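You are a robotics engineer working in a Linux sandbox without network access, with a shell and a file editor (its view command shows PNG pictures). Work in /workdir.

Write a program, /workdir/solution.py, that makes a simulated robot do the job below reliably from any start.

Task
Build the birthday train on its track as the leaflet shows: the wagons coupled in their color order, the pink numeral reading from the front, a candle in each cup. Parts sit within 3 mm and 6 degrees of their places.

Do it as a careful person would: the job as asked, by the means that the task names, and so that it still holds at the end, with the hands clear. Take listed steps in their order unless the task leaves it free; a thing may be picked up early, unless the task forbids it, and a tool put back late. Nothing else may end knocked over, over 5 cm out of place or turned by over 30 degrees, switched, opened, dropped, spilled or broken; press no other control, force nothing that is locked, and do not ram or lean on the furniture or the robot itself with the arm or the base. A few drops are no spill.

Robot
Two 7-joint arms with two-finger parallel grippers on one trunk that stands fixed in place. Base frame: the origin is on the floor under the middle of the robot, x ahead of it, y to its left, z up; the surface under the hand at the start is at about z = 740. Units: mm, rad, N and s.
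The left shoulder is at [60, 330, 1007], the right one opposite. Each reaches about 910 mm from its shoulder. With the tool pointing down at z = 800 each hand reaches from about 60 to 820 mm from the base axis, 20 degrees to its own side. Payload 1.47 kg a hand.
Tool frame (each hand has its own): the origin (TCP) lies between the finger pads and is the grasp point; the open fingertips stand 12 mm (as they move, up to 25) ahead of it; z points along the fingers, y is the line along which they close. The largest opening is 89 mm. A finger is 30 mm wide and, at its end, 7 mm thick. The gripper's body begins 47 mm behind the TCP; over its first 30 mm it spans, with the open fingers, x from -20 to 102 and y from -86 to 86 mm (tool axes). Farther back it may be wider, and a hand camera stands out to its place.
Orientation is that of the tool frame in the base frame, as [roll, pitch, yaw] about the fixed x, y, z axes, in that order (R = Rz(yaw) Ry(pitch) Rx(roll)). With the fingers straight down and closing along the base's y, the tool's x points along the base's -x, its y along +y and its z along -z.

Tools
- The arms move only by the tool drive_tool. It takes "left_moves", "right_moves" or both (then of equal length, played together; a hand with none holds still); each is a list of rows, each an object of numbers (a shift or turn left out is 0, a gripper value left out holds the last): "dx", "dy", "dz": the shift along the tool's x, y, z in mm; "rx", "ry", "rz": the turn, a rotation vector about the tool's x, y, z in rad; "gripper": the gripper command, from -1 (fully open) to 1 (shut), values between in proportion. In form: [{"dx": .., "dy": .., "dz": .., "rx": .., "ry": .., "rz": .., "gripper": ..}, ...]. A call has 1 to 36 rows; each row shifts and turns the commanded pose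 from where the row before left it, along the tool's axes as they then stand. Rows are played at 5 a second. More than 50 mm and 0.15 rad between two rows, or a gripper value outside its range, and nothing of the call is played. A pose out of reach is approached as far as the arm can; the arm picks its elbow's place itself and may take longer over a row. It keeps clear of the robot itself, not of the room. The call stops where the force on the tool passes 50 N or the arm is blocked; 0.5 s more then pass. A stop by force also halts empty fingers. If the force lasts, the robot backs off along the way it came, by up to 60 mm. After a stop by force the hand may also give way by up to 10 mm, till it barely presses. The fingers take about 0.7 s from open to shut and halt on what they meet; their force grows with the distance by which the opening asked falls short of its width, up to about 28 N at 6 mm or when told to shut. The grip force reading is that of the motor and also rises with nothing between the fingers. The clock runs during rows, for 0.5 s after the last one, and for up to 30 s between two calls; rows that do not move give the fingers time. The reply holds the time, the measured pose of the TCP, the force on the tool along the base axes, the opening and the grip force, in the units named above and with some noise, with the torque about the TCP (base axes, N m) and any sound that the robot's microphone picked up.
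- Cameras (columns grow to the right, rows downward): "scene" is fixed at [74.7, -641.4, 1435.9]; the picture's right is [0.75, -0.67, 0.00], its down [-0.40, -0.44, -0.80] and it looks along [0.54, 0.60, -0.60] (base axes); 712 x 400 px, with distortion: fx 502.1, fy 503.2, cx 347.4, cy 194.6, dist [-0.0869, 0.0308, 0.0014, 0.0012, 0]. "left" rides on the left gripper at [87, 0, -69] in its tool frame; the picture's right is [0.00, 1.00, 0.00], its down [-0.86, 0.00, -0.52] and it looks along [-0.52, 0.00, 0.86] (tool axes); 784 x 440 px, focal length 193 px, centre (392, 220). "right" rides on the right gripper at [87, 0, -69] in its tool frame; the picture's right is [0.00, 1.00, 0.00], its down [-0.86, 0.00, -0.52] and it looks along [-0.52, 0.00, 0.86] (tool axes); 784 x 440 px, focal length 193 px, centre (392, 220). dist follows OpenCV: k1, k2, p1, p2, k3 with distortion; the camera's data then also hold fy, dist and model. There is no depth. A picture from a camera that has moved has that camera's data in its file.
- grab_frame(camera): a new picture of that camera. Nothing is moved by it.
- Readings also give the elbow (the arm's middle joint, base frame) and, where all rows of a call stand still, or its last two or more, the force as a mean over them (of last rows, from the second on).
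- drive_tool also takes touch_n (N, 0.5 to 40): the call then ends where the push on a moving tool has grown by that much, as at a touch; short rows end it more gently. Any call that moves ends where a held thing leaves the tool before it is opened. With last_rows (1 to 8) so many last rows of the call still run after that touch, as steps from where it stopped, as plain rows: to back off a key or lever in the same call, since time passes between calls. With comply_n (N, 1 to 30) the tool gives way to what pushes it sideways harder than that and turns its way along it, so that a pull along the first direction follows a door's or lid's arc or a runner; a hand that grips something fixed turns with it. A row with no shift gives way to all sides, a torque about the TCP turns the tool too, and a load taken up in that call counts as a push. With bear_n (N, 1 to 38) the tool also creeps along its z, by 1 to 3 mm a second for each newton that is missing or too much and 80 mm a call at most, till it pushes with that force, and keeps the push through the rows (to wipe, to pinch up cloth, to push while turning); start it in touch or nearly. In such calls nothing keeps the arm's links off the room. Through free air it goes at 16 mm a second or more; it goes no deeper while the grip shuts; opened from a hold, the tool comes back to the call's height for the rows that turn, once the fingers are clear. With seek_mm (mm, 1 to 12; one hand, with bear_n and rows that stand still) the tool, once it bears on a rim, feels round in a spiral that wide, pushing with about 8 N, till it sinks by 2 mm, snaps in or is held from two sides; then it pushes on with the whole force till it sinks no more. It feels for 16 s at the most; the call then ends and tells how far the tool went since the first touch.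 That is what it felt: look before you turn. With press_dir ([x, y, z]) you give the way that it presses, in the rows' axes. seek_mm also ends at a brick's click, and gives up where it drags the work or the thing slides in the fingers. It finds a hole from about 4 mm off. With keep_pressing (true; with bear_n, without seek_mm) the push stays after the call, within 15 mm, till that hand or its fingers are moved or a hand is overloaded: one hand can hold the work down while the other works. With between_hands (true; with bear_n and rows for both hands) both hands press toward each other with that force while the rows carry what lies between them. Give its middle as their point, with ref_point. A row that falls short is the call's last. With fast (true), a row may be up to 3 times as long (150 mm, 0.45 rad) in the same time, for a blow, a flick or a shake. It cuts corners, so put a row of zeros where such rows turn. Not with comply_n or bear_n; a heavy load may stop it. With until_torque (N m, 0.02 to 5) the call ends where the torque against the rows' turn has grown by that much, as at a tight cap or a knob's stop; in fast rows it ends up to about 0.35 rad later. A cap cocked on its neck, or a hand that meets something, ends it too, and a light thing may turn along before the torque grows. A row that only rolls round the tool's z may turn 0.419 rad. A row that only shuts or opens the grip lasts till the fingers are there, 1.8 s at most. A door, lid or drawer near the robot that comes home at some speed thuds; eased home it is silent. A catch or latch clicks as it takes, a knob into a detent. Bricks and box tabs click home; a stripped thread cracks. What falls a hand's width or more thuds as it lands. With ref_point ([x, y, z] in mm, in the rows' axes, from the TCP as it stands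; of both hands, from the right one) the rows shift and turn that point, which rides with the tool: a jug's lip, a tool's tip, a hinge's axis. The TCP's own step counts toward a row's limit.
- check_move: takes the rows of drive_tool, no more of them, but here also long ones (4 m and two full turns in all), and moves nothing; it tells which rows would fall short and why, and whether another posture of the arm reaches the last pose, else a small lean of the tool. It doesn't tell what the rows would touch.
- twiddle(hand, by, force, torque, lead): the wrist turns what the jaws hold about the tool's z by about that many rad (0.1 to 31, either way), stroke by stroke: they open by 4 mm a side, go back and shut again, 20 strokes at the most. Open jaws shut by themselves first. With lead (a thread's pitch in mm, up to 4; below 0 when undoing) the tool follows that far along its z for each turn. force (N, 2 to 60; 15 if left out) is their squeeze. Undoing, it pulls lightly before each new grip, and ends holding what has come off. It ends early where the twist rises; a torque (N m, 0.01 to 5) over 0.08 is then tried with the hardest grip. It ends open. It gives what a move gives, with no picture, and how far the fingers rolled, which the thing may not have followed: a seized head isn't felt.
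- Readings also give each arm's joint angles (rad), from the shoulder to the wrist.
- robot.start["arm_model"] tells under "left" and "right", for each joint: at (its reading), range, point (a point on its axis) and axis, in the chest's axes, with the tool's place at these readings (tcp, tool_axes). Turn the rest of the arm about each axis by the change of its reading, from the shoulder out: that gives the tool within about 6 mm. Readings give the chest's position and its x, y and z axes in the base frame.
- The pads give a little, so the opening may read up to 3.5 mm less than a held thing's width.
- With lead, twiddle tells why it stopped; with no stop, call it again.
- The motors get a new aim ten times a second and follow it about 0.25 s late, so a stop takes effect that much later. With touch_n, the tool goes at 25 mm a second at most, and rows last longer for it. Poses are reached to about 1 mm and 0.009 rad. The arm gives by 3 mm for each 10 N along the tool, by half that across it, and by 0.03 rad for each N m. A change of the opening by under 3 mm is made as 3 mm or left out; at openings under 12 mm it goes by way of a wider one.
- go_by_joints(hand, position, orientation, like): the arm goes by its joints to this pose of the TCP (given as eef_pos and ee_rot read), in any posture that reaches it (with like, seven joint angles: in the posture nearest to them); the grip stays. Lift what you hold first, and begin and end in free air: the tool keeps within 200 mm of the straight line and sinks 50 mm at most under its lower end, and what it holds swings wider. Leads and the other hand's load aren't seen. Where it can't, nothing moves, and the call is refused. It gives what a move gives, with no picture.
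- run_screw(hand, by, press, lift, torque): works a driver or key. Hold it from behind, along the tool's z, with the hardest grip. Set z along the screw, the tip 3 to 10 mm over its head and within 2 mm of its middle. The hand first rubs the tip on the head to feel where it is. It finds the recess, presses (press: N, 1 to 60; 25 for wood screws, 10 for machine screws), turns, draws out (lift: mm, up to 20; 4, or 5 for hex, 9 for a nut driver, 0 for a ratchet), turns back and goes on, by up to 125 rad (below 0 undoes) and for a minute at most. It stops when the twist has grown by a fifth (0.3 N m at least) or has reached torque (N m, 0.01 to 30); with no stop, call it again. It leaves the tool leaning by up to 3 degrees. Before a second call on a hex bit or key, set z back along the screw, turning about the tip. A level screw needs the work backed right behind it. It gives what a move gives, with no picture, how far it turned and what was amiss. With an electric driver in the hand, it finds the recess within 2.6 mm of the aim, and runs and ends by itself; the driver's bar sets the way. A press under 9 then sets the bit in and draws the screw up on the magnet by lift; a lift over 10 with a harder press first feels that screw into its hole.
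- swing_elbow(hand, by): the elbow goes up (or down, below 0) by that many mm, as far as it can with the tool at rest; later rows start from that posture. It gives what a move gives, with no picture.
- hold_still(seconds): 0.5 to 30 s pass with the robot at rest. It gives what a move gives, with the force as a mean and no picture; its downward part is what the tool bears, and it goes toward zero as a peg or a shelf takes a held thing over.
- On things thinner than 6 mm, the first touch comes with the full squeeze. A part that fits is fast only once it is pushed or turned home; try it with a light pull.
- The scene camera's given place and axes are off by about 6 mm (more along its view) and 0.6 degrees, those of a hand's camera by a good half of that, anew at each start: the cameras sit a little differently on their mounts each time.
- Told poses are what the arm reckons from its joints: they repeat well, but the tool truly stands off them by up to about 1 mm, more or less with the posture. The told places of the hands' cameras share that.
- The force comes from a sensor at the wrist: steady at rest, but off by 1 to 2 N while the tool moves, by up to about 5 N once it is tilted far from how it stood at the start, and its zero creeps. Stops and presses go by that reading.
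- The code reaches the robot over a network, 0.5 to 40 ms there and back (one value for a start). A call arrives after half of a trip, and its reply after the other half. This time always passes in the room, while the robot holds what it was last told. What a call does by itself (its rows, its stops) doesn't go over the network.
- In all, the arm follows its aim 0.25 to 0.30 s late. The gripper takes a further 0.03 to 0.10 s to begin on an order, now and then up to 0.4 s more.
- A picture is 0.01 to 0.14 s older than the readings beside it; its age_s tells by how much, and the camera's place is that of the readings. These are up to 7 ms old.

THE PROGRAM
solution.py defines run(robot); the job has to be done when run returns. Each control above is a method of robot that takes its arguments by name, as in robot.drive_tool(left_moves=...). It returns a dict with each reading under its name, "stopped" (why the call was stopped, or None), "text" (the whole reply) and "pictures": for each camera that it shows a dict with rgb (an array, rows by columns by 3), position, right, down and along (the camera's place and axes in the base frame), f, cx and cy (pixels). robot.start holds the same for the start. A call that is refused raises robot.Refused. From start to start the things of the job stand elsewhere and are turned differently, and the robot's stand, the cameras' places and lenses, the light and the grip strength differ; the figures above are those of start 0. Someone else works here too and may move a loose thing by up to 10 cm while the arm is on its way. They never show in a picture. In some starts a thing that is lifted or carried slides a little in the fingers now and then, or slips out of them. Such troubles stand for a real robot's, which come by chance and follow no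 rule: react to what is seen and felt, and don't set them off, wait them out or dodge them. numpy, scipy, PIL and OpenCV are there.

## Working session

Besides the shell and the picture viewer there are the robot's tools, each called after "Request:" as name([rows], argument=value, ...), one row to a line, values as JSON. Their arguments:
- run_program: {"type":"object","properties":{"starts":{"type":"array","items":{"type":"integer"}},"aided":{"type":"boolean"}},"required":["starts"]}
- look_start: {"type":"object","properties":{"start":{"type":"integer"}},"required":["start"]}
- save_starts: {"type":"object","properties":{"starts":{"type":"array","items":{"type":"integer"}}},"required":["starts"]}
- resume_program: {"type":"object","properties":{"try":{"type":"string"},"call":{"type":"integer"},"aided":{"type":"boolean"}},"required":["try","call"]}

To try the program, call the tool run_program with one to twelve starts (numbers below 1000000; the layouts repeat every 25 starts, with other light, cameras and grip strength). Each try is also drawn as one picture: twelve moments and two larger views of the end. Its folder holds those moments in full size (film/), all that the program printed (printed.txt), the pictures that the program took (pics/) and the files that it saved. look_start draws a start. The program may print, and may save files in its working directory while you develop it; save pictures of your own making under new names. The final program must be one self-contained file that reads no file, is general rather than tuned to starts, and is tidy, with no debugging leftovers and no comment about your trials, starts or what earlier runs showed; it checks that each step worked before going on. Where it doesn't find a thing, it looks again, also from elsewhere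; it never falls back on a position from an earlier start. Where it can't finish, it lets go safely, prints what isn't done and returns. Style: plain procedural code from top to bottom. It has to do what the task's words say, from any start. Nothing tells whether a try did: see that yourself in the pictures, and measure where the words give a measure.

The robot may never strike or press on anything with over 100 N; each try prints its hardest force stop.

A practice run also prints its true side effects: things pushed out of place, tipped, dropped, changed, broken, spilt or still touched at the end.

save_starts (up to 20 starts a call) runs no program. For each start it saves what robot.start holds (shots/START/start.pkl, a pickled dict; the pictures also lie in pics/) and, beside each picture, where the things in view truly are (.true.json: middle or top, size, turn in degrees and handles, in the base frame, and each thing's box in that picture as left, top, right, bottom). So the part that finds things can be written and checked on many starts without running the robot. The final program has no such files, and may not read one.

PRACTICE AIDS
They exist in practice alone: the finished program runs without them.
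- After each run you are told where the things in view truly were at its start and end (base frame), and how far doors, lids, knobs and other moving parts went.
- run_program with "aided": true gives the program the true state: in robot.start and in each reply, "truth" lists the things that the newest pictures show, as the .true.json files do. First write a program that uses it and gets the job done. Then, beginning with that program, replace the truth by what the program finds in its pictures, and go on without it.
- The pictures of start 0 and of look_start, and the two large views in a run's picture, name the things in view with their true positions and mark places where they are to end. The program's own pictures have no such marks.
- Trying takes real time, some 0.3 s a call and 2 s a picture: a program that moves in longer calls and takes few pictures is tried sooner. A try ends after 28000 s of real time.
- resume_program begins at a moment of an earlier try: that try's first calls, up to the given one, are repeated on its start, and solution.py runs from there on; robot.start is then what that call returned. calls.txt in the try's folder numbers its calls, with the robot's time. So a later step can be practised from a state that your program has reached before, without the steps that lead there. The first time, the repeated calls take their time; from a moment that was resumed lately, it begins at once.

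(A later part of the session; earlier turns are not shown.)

Request:
resume_program(try="040_start4009", call=297, aided=true)

```text
start 4009: the program ran to its end; ended at 890 s after 197 calls; force stops 0; side effects: none; picture: runs/042_start4009/film.png
truly, at the start (base frame, mm): train track middle [539.0, -4.0, 768.0], turned -94.0 degrees; engine boiler middle [429.0, 178.0, 767.0], turned -113.0 degrees; smoke stack middle [411.0, 360.0, 755.0], turned -22.0 degrees; engine cab middle [791.0, 306.0, 763.0], turned -178.0 degrees; purple wagon middle [658.0, 200.0, 755.0], turned -89.0 degrees; blue wagon middle [670.0, 326.0, 755.0], turned -161.0 degrees; orange wagon middle [736.0, 171.0, 755.0], turned -97.0 degrees; number four middle [875.0, -350.0, 772.0], turned -64.0 degrees; candle cup middle [628.0, -60.0, 750.0], turned -117.0 degrees; birthday candle middle [748.0, -119.0, 781.0], turned -107.0 degrees; candle cup middle [630.0, -213.0, 750.0], turned 104.0 degrees; birthday candle middle [733.0, -167.0, 781.0], turned -107.0 degrees; candle cup middle [618.0, -272.0, 750.0], turned -30.0 degrees; birthday candle middle [719.0, -215.0, 781.0], turned -107.0 degrees; candle cup middle [633.0, -394.0, 750.0], turned 1.0 degrees; birthday candle middle [704.0, -263.0, 781.0], turned -107.0 degrees
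truly, at the end (base frame, mm): train track middle [539.0, -4.0, 768.0], turned -94.0 degrees; engine boiler middle [552.0, 182.0, 801.0], turned -94.0 degrees; smoke stack middle [553.0, 195.0, 832.0], turned 138.0 degrees; engine cab middle [547.0, 128.0, 805.0], turned -94.0 degrees; purple wagon middle [542.0, 47.0, 767.0], turned -94.0 degrees; blue wagon middle [535.0, -54.0, 767.0], turned -94.0 degrees; orange wagon middle [528.0, -156.0, 767.0], turned -94.0 degrees; number four middle [542.0, 46.0, 806.0], turned -94.0 degrees; candle cup middle [537.0, -33.0, 784.0], turned -161.0 degrees; birthday candle middle [537.0, -33.0, 814.0], turned -64.0 degrees; candle cup middle [534.0, -76.0, 784.0], turned -123.0 degrees; birthday candle middle [534.0, -77.0, 814.0], turned -93.0 degrees; candle cup middle [529.0, -134.0, 784.0], turned -20.0 degrees; birthday candle middle [528.0, -134.0, 814.0], turned -94.0 degrees; candle cup middle [526.0, -179.0, 784.0], turned 154.0 degrees; birthday candle middle [526.0, -179.0, 814.0], turned 102.0 degrees
The train is built.
clock 890 real 446
```

```bash
cd /workdir && grep -n "plan_transfer\|SETBACK\|1 rows 1.0\|work_on" runs/042_start4009/trace.txt | cut -c1-200 | head -24; python3 endstat.py 042 | head -2
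```

```text
42:  564.6 work_on ========== cup 4
73:  589.3 work_on ========== cup 4
74:  589.3   plan_transfer cup right final=False w16.2 take(648.9 -337.1 780.2 | y-16.7 p18.5 r180.0) give(608.6 -401.9 775.5 | y-23.3 p-52.0 r-156.0) [4.7s]
90:  607.1    #42 right 1 rows 1.0 -> [ 650.7 -337.9  779.4] gap 17.5 F [ 0.6 -0.4  0.2] 
104:  618.2 work_on ========== cup 4
123:  635.4 work_on ========== cup 4
124:  635.4   plan_transfer cup right final=False w22.0 take(638.8 -394.9 771.4 | y3.8 p4.8 r180.0) give(619.6 -399.4 771.9 | y120.0 p2.0 r180.0) [5.5s]
139:  652.7    #63 right 1 rows 1.0 -> [ 640.1 -395.4  770.9] gap 20.5 F [ 0.4 -0.3  0.2] 
153:  663.6 work_on ========== cup 4
170:  677.9 work_on ========== cup 4
171:  677.9   plan_transfer cup right final=False w22.0 take(614.1 -387.9 771.5 | y-62.6 p-47.9 r180.0) give(610.8 -416.0 772.1 | y-120.0 p35.0 r-180.0) [5.1s]
186:  692.9    #84 right 1 rows 1.0 -> [ 613.5 -387.8  771.1] gap 20.5 F [ 0.5 -0.7  0.7] 
200:  703.4 work_on ========== cup 4
201:  703.4   plan_transfer cup right final=True w22.0 take(620.0 -400.0 775.9 | y60.0 p0.0 r180.0) give(526.6 -179.8 810.1 | y-93.5 p0.0 r-180.0) [0.3s]
216:  716.5    #98 right 1 rows 1.0 -> [ 621.4 -397.7  774.9] gap 20.5 F [ 0.2 -0.4 -0.2] 
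249:  730.1 work_on ========== candle 1
250:  730.1   plan_transfer candle right final=True w12 take(745.1 -121.5 812.5 | y43.1 p-10.0 r180.0) give(535.7 -35.8 845.1 | y86.3 p-10.0 r180.0) [0.4s]
268:  741.9    #115 right 1 rows 1.0 -> [ 746.4 -120.8  812. ] gap 12.0 F [ 0.6 -0.4  0.2] 
304:  754.9 work_on ========== candle 2
305:  754.9   plan_transfer candle right final=True w12 take(732.4 -169.4 812.1 | y-106.9 p10.0 r-180.0) give(532.4 -79.6 845.3 | y-94.2 p10.0 r180.0) [0.3s]
324:  769.7    #133 right 1 rows 1.0 -> [ 731.5 -169.4  811.2] gap 12.0 F [ 0.9 -0.1  0.1] 
360:  782.8 work_on ========== candle 3
361:  782.8   plan_transfer candle right final=True w12 take(718.5 -215.0 811.4 | y-106.9 p-0.0 r-180.0) give(528.6 -133.3 845.0 | y-93.6 p0.0 r180.0) [0.3s]
379:  792.4    #150 right 1 rows 1.0 -> [ 718.5 -215.1  811.4] gap 12.0 F [ 0.6 -0.5  0.6] 
042_start4009 yaw -93.8/-94 15 worst birthday candle 2 [-1.6 -2.4]
birthday candle 0 1 mean [-0.93 -0.08] sd [0. 0.] max 0.9
```

```bash
cd /workdir && grep -n "strays\|true_up" runs/042_start4009/trace.txt | cut -c1-200; tail -50 runs/042_start4009/trace.txt | grep "fit" | cut -c1-170 | tail -12; cat endstat.py; cat measure.py
```

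```text
559:  881.5   strays blue [[-0.4, -0.4, 0.1, -0.7, -0.4], [-0.2, 0.1, 0.3, -0.4, -0.2]] [0.0s]
560:  881.5   strays orange [[-1.0, -0.9, -1.2, -0.9, -0.6], [-0.9, -1.3, -1.5, -1.1, -1.1]] [0.0s]
  881.5     fit181 track v[54, 55, 56] q0.84 (549.4 160.0 740.2 | y-93.8 p0.1 r-0.0) moved(-0.0 0.0 0.2) 0.0deg TRUE err(-0.6 -0.7 -28.1) yaw -94.0
  881.5     fit182 blue v[54, 55, 56] q0.88 (534.8 -55.5 752.1 | y-94.0 p-0.9 r-0.1) moved(0.0 -0.0 0.3) 0.0deg TRUE err(-0.1 -0.1 0.0) yaw -94.0
  881.5     fit183 cup v[54, 55, 56] q0.95 (533.3 -77.0 774.6 | y-93.7 p-0.1 r0.1) moved(-0.0 0.0 0.1) 0.1deg TRUE err(-0.8 -1.0 0.6) yaw -123.0
  881.5     fit184 candle v[54, 55, 56] q1.00 (533.4 -77.4 779.6 | y-93.5 p-0.1 r-0.0) moved(0.1 -0.4 0.0) 0.2deg TRUE err(-0.6 -0.4 1.1) yaw -93.0
  881.5     fit185 track v[54, 55, 56] q0.84 (549.4 160.0 740.2 | y-93.8 p0.1 r-0.0) moved(-0.0 -0.0 0.2) 0.0deg TRUE err(-0.6 -0.7 -28.1) yaw -94.0
  881.5     fit186 orange v[54, 55, 56] q0.91 (527.3 -156.4 751.9 | y-93.9 p0.4 r-0.3) moved(-0.0 0.0 0.3) 0.0deg TRUE err(-0.5 0.7 -0.2) yaw -94.0
  881.5     fit187 cup v[54, 55, 56] q0.95 (528.5 -134.6 774.2 | y-93.9 p0.1 r0.2) moved(-0.1 -0.0 0.1) 0.0deg TRUE err(-0.6 -0.6 0.2) yaw -20.0
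  881.5     fit188 candle v[54, 55, 56] q1.00 (528.3 -134.4 779.2 | y-93.8 p-0.1 r-0.0) moved(-0.2 0.2 -0.0) 0.1deg TRUE err(0.3 -0.3 0.7) yaw -94.0
  881.5     fit189 track v[54, 55, 56] q0.84 (549.4 160.0 740.2 | y-93.8 p0.1 r-0.0) moved(-0.0 0.0 0.2) 0.0deg TRUE err(-0.6 -0.7 -28.1) yaw -94.0
  881.5     fit190 orange v[54, 55, 56] q0.90 (527.3 -156.4 751.9 | y-93.9 p0.4 r-0.3) moved(0.0 -0.0 0.3) 0.0deg TRUE err(-0.5 0.7 -0.2) yaw -94.0
  881.5     fit191 cup v[54, 55, 56] q0.82 (525.8 -178.3 773.9 | y-94.0 p1.1 r0.5) moved(-0.0 -0.1 0.2) 0.1deg TRUE err(-0.3 0.5 -0.1) yaw 154.0
  881.5     fit192 candle v[54, 55, 56] q1.00 (525.7 -178.7 778.9 | y-94.1 p0.3 r-0.1) moved(-0.0 -0.3 -0.0) 0.3deg TRUE err(-0.2 0.1 0.4) yaw 102.0
import sys, glob, pickle, numpy as np
NOM={'engine boiler':[-186.0],'smoke stack':[-199.3],'engine cab':[-132],'purple wagon':[-51.2],'blue wagon':[50.8],'orange wagon':[152.8],'number four':[-50],
     'candle cup':[30,74,132,176],'birthday candle':[30,74,132,176]}
allE={}
for run in sorted(sum((glob.glob(f'/workdir/runs/{n}_start*') for n in sys.argv[1].split(',')),[])):
    F=pickle.load(open(run+'/fits.pkl','rb'))
    yaws=[np.arctan2(f['result'][0][1,0],f['result'][0][0,0]) for f in F if f['kind']=='track' and 'guess' in f and f['result'][1]>0.6]
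    a=np.angle(np.exp(1j*np.array(yaws)).mean()); ax=np.array([np.cos(a),np.sin(a)]); ay=np.array([-ax[1],ax[0]])
    last={}
    for f in sorted(glob.glob(run+'/view*.pkl'))[-6:]:
        T=pickle.load(open(f,'rb'))['truth']
        tr=[t for t in T if t['name']=='train track']
        if not tr: continue
        tr=tr[0]
        for t in T:
            if t['name'] in NOM:
                d=np.array(t['centre'][:2])-tr['centre'][:2]; i=np.argmin(abs(d@ax-np.array(NOM[t['name']])))
                last[t['name'],i]=(d@ax-NOM[t['name']][i],d@ay)
    for k,e in last.items(): allE.setdefault(k,[]).append(e)
    w=max(last,key=lambda k:np.hypot(*last[k]))
    print(run.split('/')[-1],'yaw %.1f/%.0f'%(np.degrees(a),tr['yaw']),len(last),'worst',w[0],w[1],np.round(last[w],1))
for k in sorted(allE): e=np.array(allE[k]); print(k[0],k[1],len(e),'mean',e.mean(0).round(2),'sd',e.std(0).round(2),'max',np.hypot(*e.T).max().round(1))
"""End positions copied from the run replies: track, boiler, stack, cab, purple, blue, orange, numeral (x,y,z,yaw), then 4 cups and 4 candles (x,y)."""
import numpy as np, sys
NOM=[-186,-199.3,-132,-51,51,153,-50.2]; Z=[801,832,805,767,767,767,806]; SEAT=np.array([30,74,132,176.])
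N=['boiler','stack','cab','purple','blue','orange','numeral']
def measure(s,track,parts,cups,candles):
    c=np.array(track[:2],float); P=np.array(parts,float); cups=np.array(cups,float); candles=np.array(candles,float)
    def errs(yaw):
        a=np.radians(yaw); ax=np.array([np.cos(a),np.sin(a)]); e={}
        for n,p,x,z in zip(N,P,NOM,Z): e[n]=np.linalg.norm([*(p[:2]-c-x*ax),p[2]-z])
        for n,Q in (('cup',cups),('candle',candles)):
            Q=Q[np.argsort((Q-c)@ax)]
            for i,(q,x) in enumerate(zip(Q,SEAT)): e[f'{n}{i+1}']=np.linalg.norm(q-c-x*ax)
        return e
    yaw=min(track[2]+np.linspace(-.5,.5,21),key=lambda y: sum(errs(y)[n]**2 for n in N[:3]))   # engine fixes the yaw within its rounding
    e=errs(yaw); w=max(e,key=e.get)
    ang={n:abs((p[3]-track[2]+m/2)%m-m/2) for n,p,m in zip(N,P,[360,1e-9,90,360,360,360,360])}
    print(s,'worst %s %.1f mm; worst turn %.0f deg'%(w,e[w],max(ang.values())))
for row in eval(open(sys.argv[1]).read()): measure(*row)
```

```bash
cd /workdir && ./mk.sh final && python3 lint.py; awk 'length>120{print FILENAME": "FNR": "length}' solution.py; grep -n -i "truth\|open(\|pickle\|start [0-9]\|trial\|debug\|TODO" solution.py; cat src/b_camera.py src/c_fit.py src/d_search.py
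```

```text
1801 solution.py
unused top-level run
1433 # Where to try when it doesn't go in: along and across the camera's line of sight.
1673 print(f"{step['name']}: it may have left its place")
1744 print(f"{step['name']}: {setback}")
1796 print('The train is built.')
1798 print('Giving up:', trouble)
1799 print('Not done:', ', '.join([step['name'] for step in open_steps(world)] + ['the last check']))


# ---------------------------------------------------------------- pictures

CAMERA_MOUNT = frame(86, 0, -70) @ frame(pitch=-31.06) @ frame(yaw=90)
# Straight stretches of one half of the open gripper's outline, in the tool frame.
GRIPPER_OUTLINE = np.array([
    [14.61, 47.41, 11.16, 14.60, 51.67, 11.16], [15.59, 51.51, 9.52, 15.60, 51.53, -3.55],
    [7.47, 58.51, -1.08, 7.50, 58.56, -22.39], [12.02, 44.48, 10.83, -7.69, 44.49, 10.82],
    [-14.72, 44.60, 6.95, -14.72, 44.59, -22.72], [7.26, 65.81, -34.79, 7.26, 75.67, -44.60],
    [23.87, 34.17, -47.04, 23.87, 38.26, -47.75], [23.87, 38.86, -47.89, 23.87, 42.95, -49.44],
    [23.86, 43.35, -49.66, 23.86, 45.94, -51.41], [23.86, 46.40, -51.74, 23.86, 47.89, -53.85],
    [23.86, 48.02, -54.21, 23.86, 48.60, -56.25], [23.86, 10.28, -46.58, 23.83, 28.05, -46.73]])
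TABLE_SAMPLES = np.array(list(itertools.product(range(200, 800, 12), range(-540, 540, 12), [TABLE])))
TABLE_GREY = np.array([104.0, 112.0, 122.0])
# From which hue to which, and the least saturation.
HUES = {'red': (-15, 9, 0.42), 'orange': (10, 32, 0.45), 'wood': (26, 48, 0.17), 'gold': (22, 58, 0.5),
        'yellow': (36, 60, 0.42), 'teal': (160, 202, 0.35), 'blue': (206, 232, 0.38),
        'purple': (242, 285, 0.28), 'pink': (300, 343, 0.24)}


def square(size):
    return np.ones((size, size), np.uint8)


def project(view, points):
    local = (points - view['pose'][:3, 3]) @ view['pose'][:3, :3]
    return view['centre'] + view['f'] * local[..., :2] / np.maximum(local[..., 2:], 1.0)


def ray_point(view, pixel, z):
    """Where the ray through this pixel comes down to height z."""
    ray = view['pose'][:3, :3] @ np.append((pixel - view['centre']) / view['f'], 1)
    return view['pose'][:3, 3] + ray * (z - view['pose'][2, 3]) / min(ray[2], -1e-3)


def lookup(image, pixels):
    """The image's values at these pixels, zero outside of it."""
    pixels = np.asarray(pixels, np.float32).reshape(len(pixels), -1, 2)
    return cv2.remap(image, pixels, None, cv2.INTER_NEAREST)


def fill(image, pixels, value):
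    hull = cv2.convexHull(np.clip(pixels * 16, -1e6, 1e6).astype(np.int32))
    cv2.fillConvexPoly(image, hull, value, shift=4)


def silhouette(view, model, pose, grow, colours=None):
    mask = np.zeros(view['rgb'].shape[:2], np.uint8)
    for colour, points in model['solids']:
        if colours is None or colour in colours:
            fill(mask, project(view, carry(pose, points)), 1)
    return cv2.dilate(mask, square(2 * grow + 1))


def sort_colours(rgb):
    """A mask for each colour. Gold mirrors what is near and white greys in shade, so they get a wide and a pure one."""
    hue, saturation, value = cv2.split(cv2.cvtColor(cv2.GaussianBlur(rgb, (0, 0), 0.6), cv2.COLOR_RGB2HSV))
    masks = {name: ((hue - lo) % 360 < hi - lo) & (saturation > pale) & (value > 16)
             for name, (lo, hi, pale) in HUES.items()}
    masks['gold'] |= masks['wood'] & binary_dilation(masks['gold'], square(3))
    pure_gold = binary_fill_holes(binary_dilation((abs(hue - 49) < 10) & (saturation > 0.52) & (value > 16), square(3)))
    masks['pure gold'] = pure_gold & (masks['gold'] | masks['orange'])
    masks['wood'] &= saturation < 0.66
    masks['teal'] = binary_closing(masks['teal'], square(5))
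    masks['black'] = (value < 62) & (saturation * value < 24)
    masks['white'] = (value > 45) & (saturation < 0.24) & ((saturation < 0.1) | (hue < 130))
    masks['pure white'] = (value > 75) & (saturation < 0.17) & ((saturation < 0.07) | (hue < 130))
    masks['table'] = (abs(hue - 212) < 17) & (abs(saturation - 0.19) < 0.09) & (value > 55) & (value < 175)
    return {name: mask.astype(np.uint8) for name, mask in masks.items()}


def make_view(picture, tool, mount, gap):
    """A picture with its camera's pose, balanced on the table's grey and sorted into colours."""
    view = dict(pose=tool @ mount, tool=tool, f=picture['f'], centre=np.array([picture['cx'], picture['cy']]) - 0.5,
                rgb=np.asarray(picture['rgb'], np.float32), gripper=gripper_shape(gap))
    view['open'] = 1 - silhouette(view, view['gripper'], tool, 3)
    view['open'][:3] = view['open'][-3:] = view['open'][:, :3] = view['open'][:, -3:] = 0
    pixels = project(view, TABLE_SAMPLES)
    pixels = pixels[lookup(view['open'], pixels)[:, 0] > 0]
    if len(pixels) > 20:
        view['rgb'] = view['rgb'] * (TABLE_GREY / np.median(lookup(view['rgb'], pixels)[:, 0], 0)).astype(np.float32)
    view['colours'] = sort_colours(view['rgb'])
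    view['blobs'] = dict(view['colours'], gold=view['colours']['pure gold'], white=view['colours']['pure white'])
    return view


# ---------------------------------------------------------------- fitting a shape to edges

# A fixed table of random numbers, for sampling poses.
RANDOM = np.random.default_rng(0).standard_normal((3000, 6)) * np.linspace(0, 1.3, 3000)[:, None] ** 0.25


def hidden(model, pose, points, eye, own=None):
    """Which points lie inside or behind the model, as seen from eye; own is each point's own piece."""
    points, eye = carry(inverse(pose), points), carry(inverse(pose), eye)
    slope = (eye - points) @ model['planes'][:, :3].T
    reach = (model['planes'][:, 3] + 0.1 - points @ model['planes'][:, :3].T) / np.where(slope == 0, 1e-9, slope)
    enter = np.maximum.reduceat(np.where(slope < 0, reach, 0), model['first'], axis=1)
    leave = np.minimum.reduceat(np.where(slope >= 0, reach, 1), model['first'], axis=1)
    crossed = leave > np.maximum(enter, 0)
    if own is not None:
        crossed &= own[:, None] != np.arange(crossed.shape[1])
    return crossed.any(1)


def image_normals(view, points, tangents):
    along = project(view, points + 0.1 * tangents) - project(view, points)
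    return unit(along)[:, ::-1] * [-1, 1], length(along) / 0.1


def seen_edges(view, model, pose, others):
    """Points along the model's edges that this view can see, with their outward normals in the picture."""
    eye = view['pose'][:3, 3]
    sight = unit(carry(inverse(pose), eye) - (model['a'] + model['b']) / 2)
    facing, other = (sight * model['face']).sum(1), (sight * model['other']).sum(1)
    border = (facing > 0) != (other > 0)
    shown = border | (model['sharp'] & (facing > 0.12) & (other > 0.12))
    spans = length(model['b'] - model['a']) * shown
    spans[spans > 150] /= 4
    ends = np.cumsum(spans)
    step = max(2 * length(eye - pose[:3, 3]) / view['f'], ends[-1] / 700)
    marks = np.arange(step / 2, ends[-1], step)
    edge = np.searchsorted(ends, marks)
    runs = (model['b'] - model['a'])[edge]
    points = carry(pose, model['b'][edge] - runs * ((ends[edge] - marks) / spans[edge])[:, None])
    pixels = project(view, points)
    normals, stretch = image_normals(view, points, unit(runs) @ pose[:3, :3].T)
    outward = project(view, points + 0.1 * (model['face'] + model['other'])[edge] @ pose[:3, :3].T) - pixels
    normals *= np.where((normals * outward).sum(1) < 0, -1, 1)[:, None]
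    keep = (abs(pixels - view['centre']) < view['centre'] - 6).all(1) & (stretch > 0.1)
    keep &= ~hidden(model, pose, points, eye, model['piece'][edge])
    for other_model, other_pose in [(view['gripper'], view['tool']), *others]:
        if length(carry(other_pose, other_model['middle']) - eye) - other_model['radius'] < length(points - eye).max():
            keep[keep] = ~hidden(other_model, other_pose, points[keep], eye)
    return points[keep], normals[keep], model['colour'][edge][keep], border[edge][keep]


def edge_profiles(view, pixels, normals, reach):
    """The picture's contrast across each point, every half pixel from -reach to reach."""
    offsets = np.arange(-reach, reach + 0.1, 0.5)
    grid = pixels[:, None] + offsets[:, None] * normals[:, None]
    along = normals[:, None, ::-1] * [-1, 1]
    strips = [cv2.remap(view['rgb'], (grid + side * along).astype(np.float32), None, cv2.INTER_CUBIC,
                        borderMode=cv2.BORDER_REPLICATE) for side in (-0.8, 0, 0.8)]
    return 2 * length(gaussian_filter1d(np.mean(strips, 0), 1.2, axis=1, order=1)), grid


def nearest_peaks(contrast, appeal, radius):
    """The offset of the most likely edge within radius of each profile's middle, and its contrast."""
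    middle = contrast.shape[1] // 2
    offsets = (np.arange(1, 2 * middle) - middle) / 2
    peak = (contrast[:, 1:-1] > contrast[:, :-2]) & (contrast[:, 1:-1] >= contrast[:, 2:]) & (abs(offsets) <= radius)
    merit = peak * appeal[:, 1:-1] * np.exp(-(offsets / radius) ** 2)
    best, rows = merit.argmax(1), np.arange(len(contrast))
    before, at, after = (contrast[rows, best + i] for i in range(3))
    fraction = 0.25 * (before - after) / np.minimum(before - 2 * at + after, -1e-6)
    return offsets[best] + np.clip(fraction, -0.5, 0.5), at * (merit.max(1) > 0)


def pixel_gains(view, points, normals, pivot):
    """How far each point moves along its normal for a shift of the shape, and for a turn about pivot."""
    axes = view['pose'][:3, :3]
    local = (points - view['pose'][:3, 3]) @ axes
    toward = -(normals * local[:, :2]).sum(1) / local[:, 2]
    gain = view['f'] / local[:, 2:] * (np.column_stack([normals, toward]) @ axes.T)
    return np.hstack([gain, np.cross(points - pivot, gain)])


def edge_evidence(views, model, pose, others, pivot, reach):
    """Contrast, colour match, gains and border flags of all seen edge points, or None if few are seen."""
    found = []
    for view in views:
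        points, normals, colours, border = seen_edges(view, model, pose, others)
        if len(points) < 8:
            continue
        contrast, grid = edge_profiles(view, project(view, points), normals, reach)
        match = np.ones_like(contrast)
        for colour in set(colours[border]):
            chosen = border & (colours == colour)
            match[chosen] = lookup(view['colours'][colour], grid[chosen] - 1.5 * normals[chosen, None])
        found.append((contrast, match, pixel_gains(view, points, normals, pivot), border))
    return [np.concatenate(column) for column in zip(*found)] or None


def fit(views, kind, guess, spread, others=(), about=None, blur=0.9):
    """The pose that best explains the edges, and the share of the outline that bears it out within blur pixels.

    spread tells how far the guess may be off, in mm along and degrees round the axes
    of the pose 'about' (by default the base axes, at the part's origin).
    """
    model, pose = SHAPES[kind], guess
    about = frame(*guess[:3, 3]) if about is None else about
    pivot = about[:3, 3]
    scale = np.kron(np.eye(2), about[:3, :3]) * np.append(spread[:3], np.radians(spread[3:]))
    state = np.zeros(6)
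    for scatter, radius in ((1.0, 18), (0.25, 6), (0, 2.5), (0, 1.5), (0, 1.5)):
        evidence = edge_evidence(views, model, pose, others, pivot + scale[:3] @ state, int(radius) + 3)
        if evidence is None:
            return guess, 0.0
        contrast, match, gains, border = evidence
        gains = gains @ scale
        appeal = np.sqrt(np.minimum(contrast, 30) / 30) * (0.4 + 0.6 * match)
        if scatter:
            steps = RANDOM * scatter
            index = np.rint(2 * gains @ steps.T + appeal.shape[1] // 2).astype(int).clip(0, appeal.shape[1] - 1)
            merit = np.take_along_axis(gaussian_filter1d(appeal, 0.5 + scatter, axis=1), index, 1).mean(0)
            state = state + steps[(merit - 0.003 * ((state + steps) ** 2).sum(1)).argmax()]
        else:
            offsets, strength = nearest_peaks(contrast, appeal, radius)
            step = np.zeros(6)
            for _ in range(4):
                misses = offsets - gains @ step
                weights = np.clip((strength - 2) / 12, 0, 1) / (1 + (misses / (0.3 * radius)) ** 2)
                weighted = gains.T * weights
                step = np.linalg.solve(weighted @ gains + np.eye(6), weighted @ offsets - state)
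            state = state + step
        pose = shifted(turned(guess, scale[3:] @ state, pivot), scale[:3] @ state)
    agrees = (strength > 3) & (abs(misses) < blur)
    coloured = match[:, match.shape[1] // 2 - 2:match.shape[1] // 2 + 1].max(1) > 0
    return pose, float((agrees * (0.4 + 0.6 * coloured))[border].sum() / max(border.sum(), 12))


def calibrate(pictures):
    """Where the camera truly sits on the hand, from the outline of the open gripper in these pictures."""
    stretches = np.vstack([GRIPPER_OUTLINE, GRIPPER_OUTLINE * [1, -1, 1, 1, -1, 1]])
    runs = np.repeat(stretches[:, 3:] - stretches[:, :3], 8, 0)
    points = np.repeat(stretches[:, :3], 8, 0) + runs * np.resize(np.arange(0.5, 8) / 8, len(runs))[:, None]
    view = dict(pose=CAMERA_MOUNT, f=pictures[0]['f'], centre=np.array([pictures[0]['cx'], pictures[0]['cy']]) - 0.5,
                rgb=np.mean([picture['rgb'] for picture in pictures], 0).astype(np.float32))
    dark = cv2.GaussianBlur(np.minimum(view['rgb'].mean(2), 70), (0, 0), 1.5)
    slopes = np.dstack([cv2.Sobel(dark, -1, 1, 0), cv2.Sobel(dark, -1, 0, 1)])
    shifts = np.array(list(itertools.product(np.arange(-14, 14.1), repeat=3)))
    across = lookup(slopes, project(view, points - shifts[:, None])) * image_normals(view, points, unit(runs))[0]
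    state = np.append(shifts[abs(across.sum(2)).mean(1).argmax()], np.zeros(3))
    stiffness = np.diag([0.0025] * 3 + [1600.0] * 3)
    for radius in (4, 3, 2, 1.5, 1.5, 1.5):
        view['pose'] = shifted(turned(CAMERA_MOUNT, state[3:], CAMERA_MOUNT[:3, 3]), state[:3])
        pixels, normals = project(view, points), image_normals(view, points, unit(runs))[0]
        contrast = edge_profiles(view, pixels, normals, 7)[0]
        offsets, strength = nearest_peaks(contrast, np.sqrt(contrast), radius)
        gains = -pixel_gains(view, points, normals, view['pose'][:3, 3])
        weighted = gains.T * (strength > 6) * (pixels[:, 1] < 435) / (1 + (offsets / (0.25 * radius)) ** 2)
        state += np.linalg.solve(weighted @ gains + stiffness, weighted @ offsets - stiffness @ state)
    mount = shifted(turned(CAMERA_MOUNT, state[3:], CAMERA_MOUNT[:3, 3]), state[:3])
    return mount, float(((strength > 6) & (abs(offsets) < 0.7)).mean())


# ---------------------------------------------------------------- searching for a part

ALIKE = {'gold': ('gold', 'yellow'), 'wood': ('wood', 'gold', 'yellow', 'orange'),
         'yellow': ('yellow', 'gold'), 'orange': ('orange', 'gold', 'red')}


def unexplained(view, colour, others):
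    """Pixels that show neither the gripper nor a known thing's piece of about this colour."""
    mask = view['open'].copy()
    for model, pose in others:
        if (carry(pose, model['middle']) - view['pose'][:3, 3]) @ view['pose'][:3, 2] > 30:
            mask &= 1 - silhouette(view, model, pose, 2, ALIKE.get(colour, (colour,)))
    return mask


def blob_places(views, kind, masks, tumbled):
    """Where blobs of about the colour and size of the part's first piece lie.

    That is just over the table, or for a tumbled part at the height on which the views agree.
    """
    colour, corners = SHAPES[kind]['solids'][0]
    sides = np.sort(np.ptp(corners, axis=0))
    coloured = [view['blobs'][colour] & mask for view, mask in zip(views, masks)]
    blurred = [cv2.blur(pixels * np.float32(1), (9, 9)) for pixels in coloured] if tumbled else []
    heights = range(6, 110, 2) if tumbled else [corners[:, 2].mean() * 0.8]
    places = []
    for view, pixels in zip(views, coloured):
        _, _, stats, centres = cv2.connectedComponentsWithStats(pixels)
        for area, centre in zip(stats[1:, 4], centres[1:]):
            if area < 8:
                continue
            ray = np.array([ray_point(view, centre, TABLE + height) for height in heights])
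            support = sum((lookup(blur, project(other, ray))[:, 0] for other, blur in zip(views, blurred)
                           if other is not view), np.zeros(len(ray)))
            place = ray[gaussian_filter1d(support, 3).argmax()]
            sight = place - view['pose'][:3, 3]
            size = area * (sight @ view['pose'][:3, 2]) ** 3 / length(sight) / view['f'] ** 2 / (sides[1] * sides[2])
            if 0.15 < size < 6 and length(sight) < 750 and (support.max() > 0.4 or not tumbled):
                places.append((length(sight) / np.sqrt(min(size, 0.8)), *place))
    kept = []
    for _, *place in sorted(places):
        if all(length(np.subtract(place, other)) > 14 for other in kept):
            kept.append(np.array(place))
    return kept


def window(view, kind, mask, place):
    """A small copy of the part's colours round a place, with the camera that goes with it."""
    model = SHAPES[kind]
    reach = min(model['radius'], 130) + 24
    cube = place + np.array(list(itertools.product((-reach, reach), (-reach, reach), (-20, 40))))
    pixels = project(view, cube).clip(-60, np.array(mask.shape[::-1]) + 60)
    corner, extent = pixels.min(0), np.maximum(np.ptp(pixels, axis=0), 8)
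    zoom = min(1.0, (60 + reach / 2) / extent.max())
    colours = list(dict.fromkeys(colour for colour, _ in model['solids']))
    layers = np.dstack([view['blobs'][colour] & mask for colour in colours[:3]] + [mask]).astype(np.float32)
    if zoom < 0.7:
        layers = cv2.blur(layers, (round(1 / zoom),) * 2)
    size = tuple((extent * zoom).astype(int) + 1)
    layers = cv2.warpAffine(layers, np.column_stack([np.eye(2), -corner]) * zoom, size)
    return dict(pose=view['pose'], f=view['f'] * zoom, centre=(view['centre'] - corner) * zoom,
                colours=colours[:3], layers=layers)


def likeness(patch, kind, pose, slack):
    """How well the shape covers its colours when moved by up to slack mm: (score, share seen, best pose)."""
    model, eye, layers = SHAPES[kind], patch['pose'][:3, 3], patch['layers']
    labels = np.zeros(layers.shape[:2], np.uint8)
    solids = [(colour, carry(pose, points)) for colour, points in model['solids'] if colour in patch['colours']]
    for colour, points in sorted(solids, key=lambda solid: (solid[0] != 'wood', -length(solid[1].mean(0) - eye))):
        fill(labels, project(patch, points), 1 + patch['colours'].index(colour))
    halo = (cv2.dilate(labels, square(7)) > 0) & (labels == 0)
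    stencil = [(labels == i + 1) - 0.7 * halo * (i == 0 or colour != 'black')
               for i, colour in enumerate(patch['colours'])]
    middle = carry(pose, model['solids'][0][1]).mean(0)
    margin = int(np.clip(slack * patch['f'] / length(middle - eye), 1, 14))
    padded = cv2.copyMakeBorder(layers, margin, margin, margin, margin, cv2.BORDER_CONSTANT)
    hits = cv2.matchTemplate(padded, np.dstack(stencil + [-0.3 * (labels > 0)]).astype(np.float32), cv2.TM_CCORR)
    row, column = np.unravel_index(hits.argmax(), hits.shape)
    seen = (padded[row:row + labels.shape[0], column:column + labels.shape[1], -1] * (labels > 0)).sum()
    moved = ray_point(patch, project(patch, middle) + [column - margin, row - margin], middle[2])
    whole = max((labels > 0).sum(), 1)
    return (hits.max() + 0.3 * seen) / max(seen, 0.75 * whole), seen / whole, shifted(pose, moved - middle)


def resting_poses(kind, place):
    """For each way to rest on the table, the part's poses at this place."""
    return [[resting(kind, rest, yaw, *place[:2]) for yaw in distinct_yaws(kind, rest, 15)] for rest in RESTS[kind]]


def tumbled_poses(kind, place):
    """The part turned every way round this place."""
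    poses = np.tile(np.eye(4), (300 if kind in ROUND else 500 if kind == 'cab' else 1600, 1, 1))
    poses[:, :3, :3] = Rotation.from_quat(RANDOM[-len(poses):, :4]).as_matrix()
    return frame(*place) @ poses @ frame(*-SHAPES[kind]['solids'][0][1].mean(0))


def buried(kind, pose, others):
    """The share of the part that would lie in the table or inside other things."""
    points = carry(pose, np.vstack([(2 * corners + corners.mean(0)) / 3 for _, corners in SHAPES[kind]['solids']]))
    depths = [depth_in(model, carry(inverse(other), points)) for model, other in others]
    return (np.max([TABLE - points[:, 2], *depths], 0) > 0.5).mean()


def best_pose(views, masks, kind, place, others, tumbled):
    """The score and pose of the best match for the part at about this place."""
    def merit(index):
        ring = place + SHAPES[kind]['solids'][0][1].std(0).max() * RANDOM[-60:, :3] * [1, 1, 0.5]
        return lookup(views[index]['open'], project(views[index], ring)).mean() ** 3 / length(
            place - views[index]['pose'][:3, 3])

    def cover(pose, slack):
        matches = [likeness(patch, kind, pose, slack) for patch in patches]
        return np.average([match[0] for match in matches], weights=[match[1] ** 2 + 1e-3 for match in matches])

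    ranked = sorted(range(len(views)), key=merit, reverse=True)
    chosen = [index for index in ranked[:3] if merit(index) > 0.5 * merit(ranked[0])]
    if not chosen:
        return 0.0, None
    patches = [window(views[index], kind, masks[index], place) for index in chosen]
    leaders = []
    for poses in [tumbled_poses(kind, place)] if tumbled else resting_poses(kind, place):
        shortlist = best_first([likeness(patches[0], kind, pose, 20) for pose in poses])[:80 if tumbled else 5]
        leaders += best_first([(cover(pose, 6), pose) for _, _, pose in shortlist])[:8 if tumbled else 2]
    results = [(0.0, None)]
    for rough, pose in leaders:
        if rough > max(best_first(leaders)[0][0] - 0.2, 0.15):
            upright = pose[2, 2] > 0.999 and not tumbled
            tilt = 0.05 if upright else 6
            for spread in [(4, 4, 4, 12, 12, 12)] * tumbled + [(3, 3, 0.7 if upright else 1.7, tilt, tilt, 7)]:
                pose, quality = fit([views[index] for index in chosen], kind, pose, spread, others)
            score = 0.5 * cover(pose, 2) + 0.5 * quality + 0.03 * upright - 0.02 * tumbled
            results.append((score - 0.8 * buried(kind, pose, others) * (kind not in FIXTURES), pose))
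    return best_first(results)[0]


def best_first(results):
    return sorted(results, key=lambda result: -result[0])


def search(views, kind, others, allowed, tumbled=False):
    """Scores and poses, best first, of the parts of this kind that the views show where allowed(place) holds."""
    masks = [unexplained(view, SHAPES[kind]['solids'][0][0], others) for view in views]
    places = [place for place in blob_places(views, kind, masks, tumbled) if allowed(place)]
    found = []
    for score, pose in best_first([best_pose(views, masks, kind, place, others, tumbled) for place in places]):
        if score > 0.25 and all(length(middle_of(kind, pose) - middle_of(kind, other)) > 20 for _, other in found):
            found.append((score, pose))
    return found
```

```bash
cd /workdir && cp solution.py final_v3.py && md5sum solution.py && ls runs | sed 's/.*start//' | sort -n | uniq | tr '\n' ' '
```

```text
4ed320749fc2b6ad991e9f5ae0b77c56  solution.py
0 1 2 3 4 5 6 7 8 9 10 11 12 13 14 15 16 17 18 19 20 21 22 23 24 25 27 30 33 37 39 52 54 55 56 57 58 59 63 65 66 68 71 75 76 77 80 87 89 90 92 95 98 99 101 103 104 106 107 109 110 111 113 116 122 1000 1002 1005 1008 1014 1017 1018 1019 1020 1021 1023 1024 2001 2003 2004 2006 2007 2009 2010 2011 2012 2013 2015 2016 4003 4004 4006 4007 4009 4011 4012 4013 4015 4016 4020 4022 
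```

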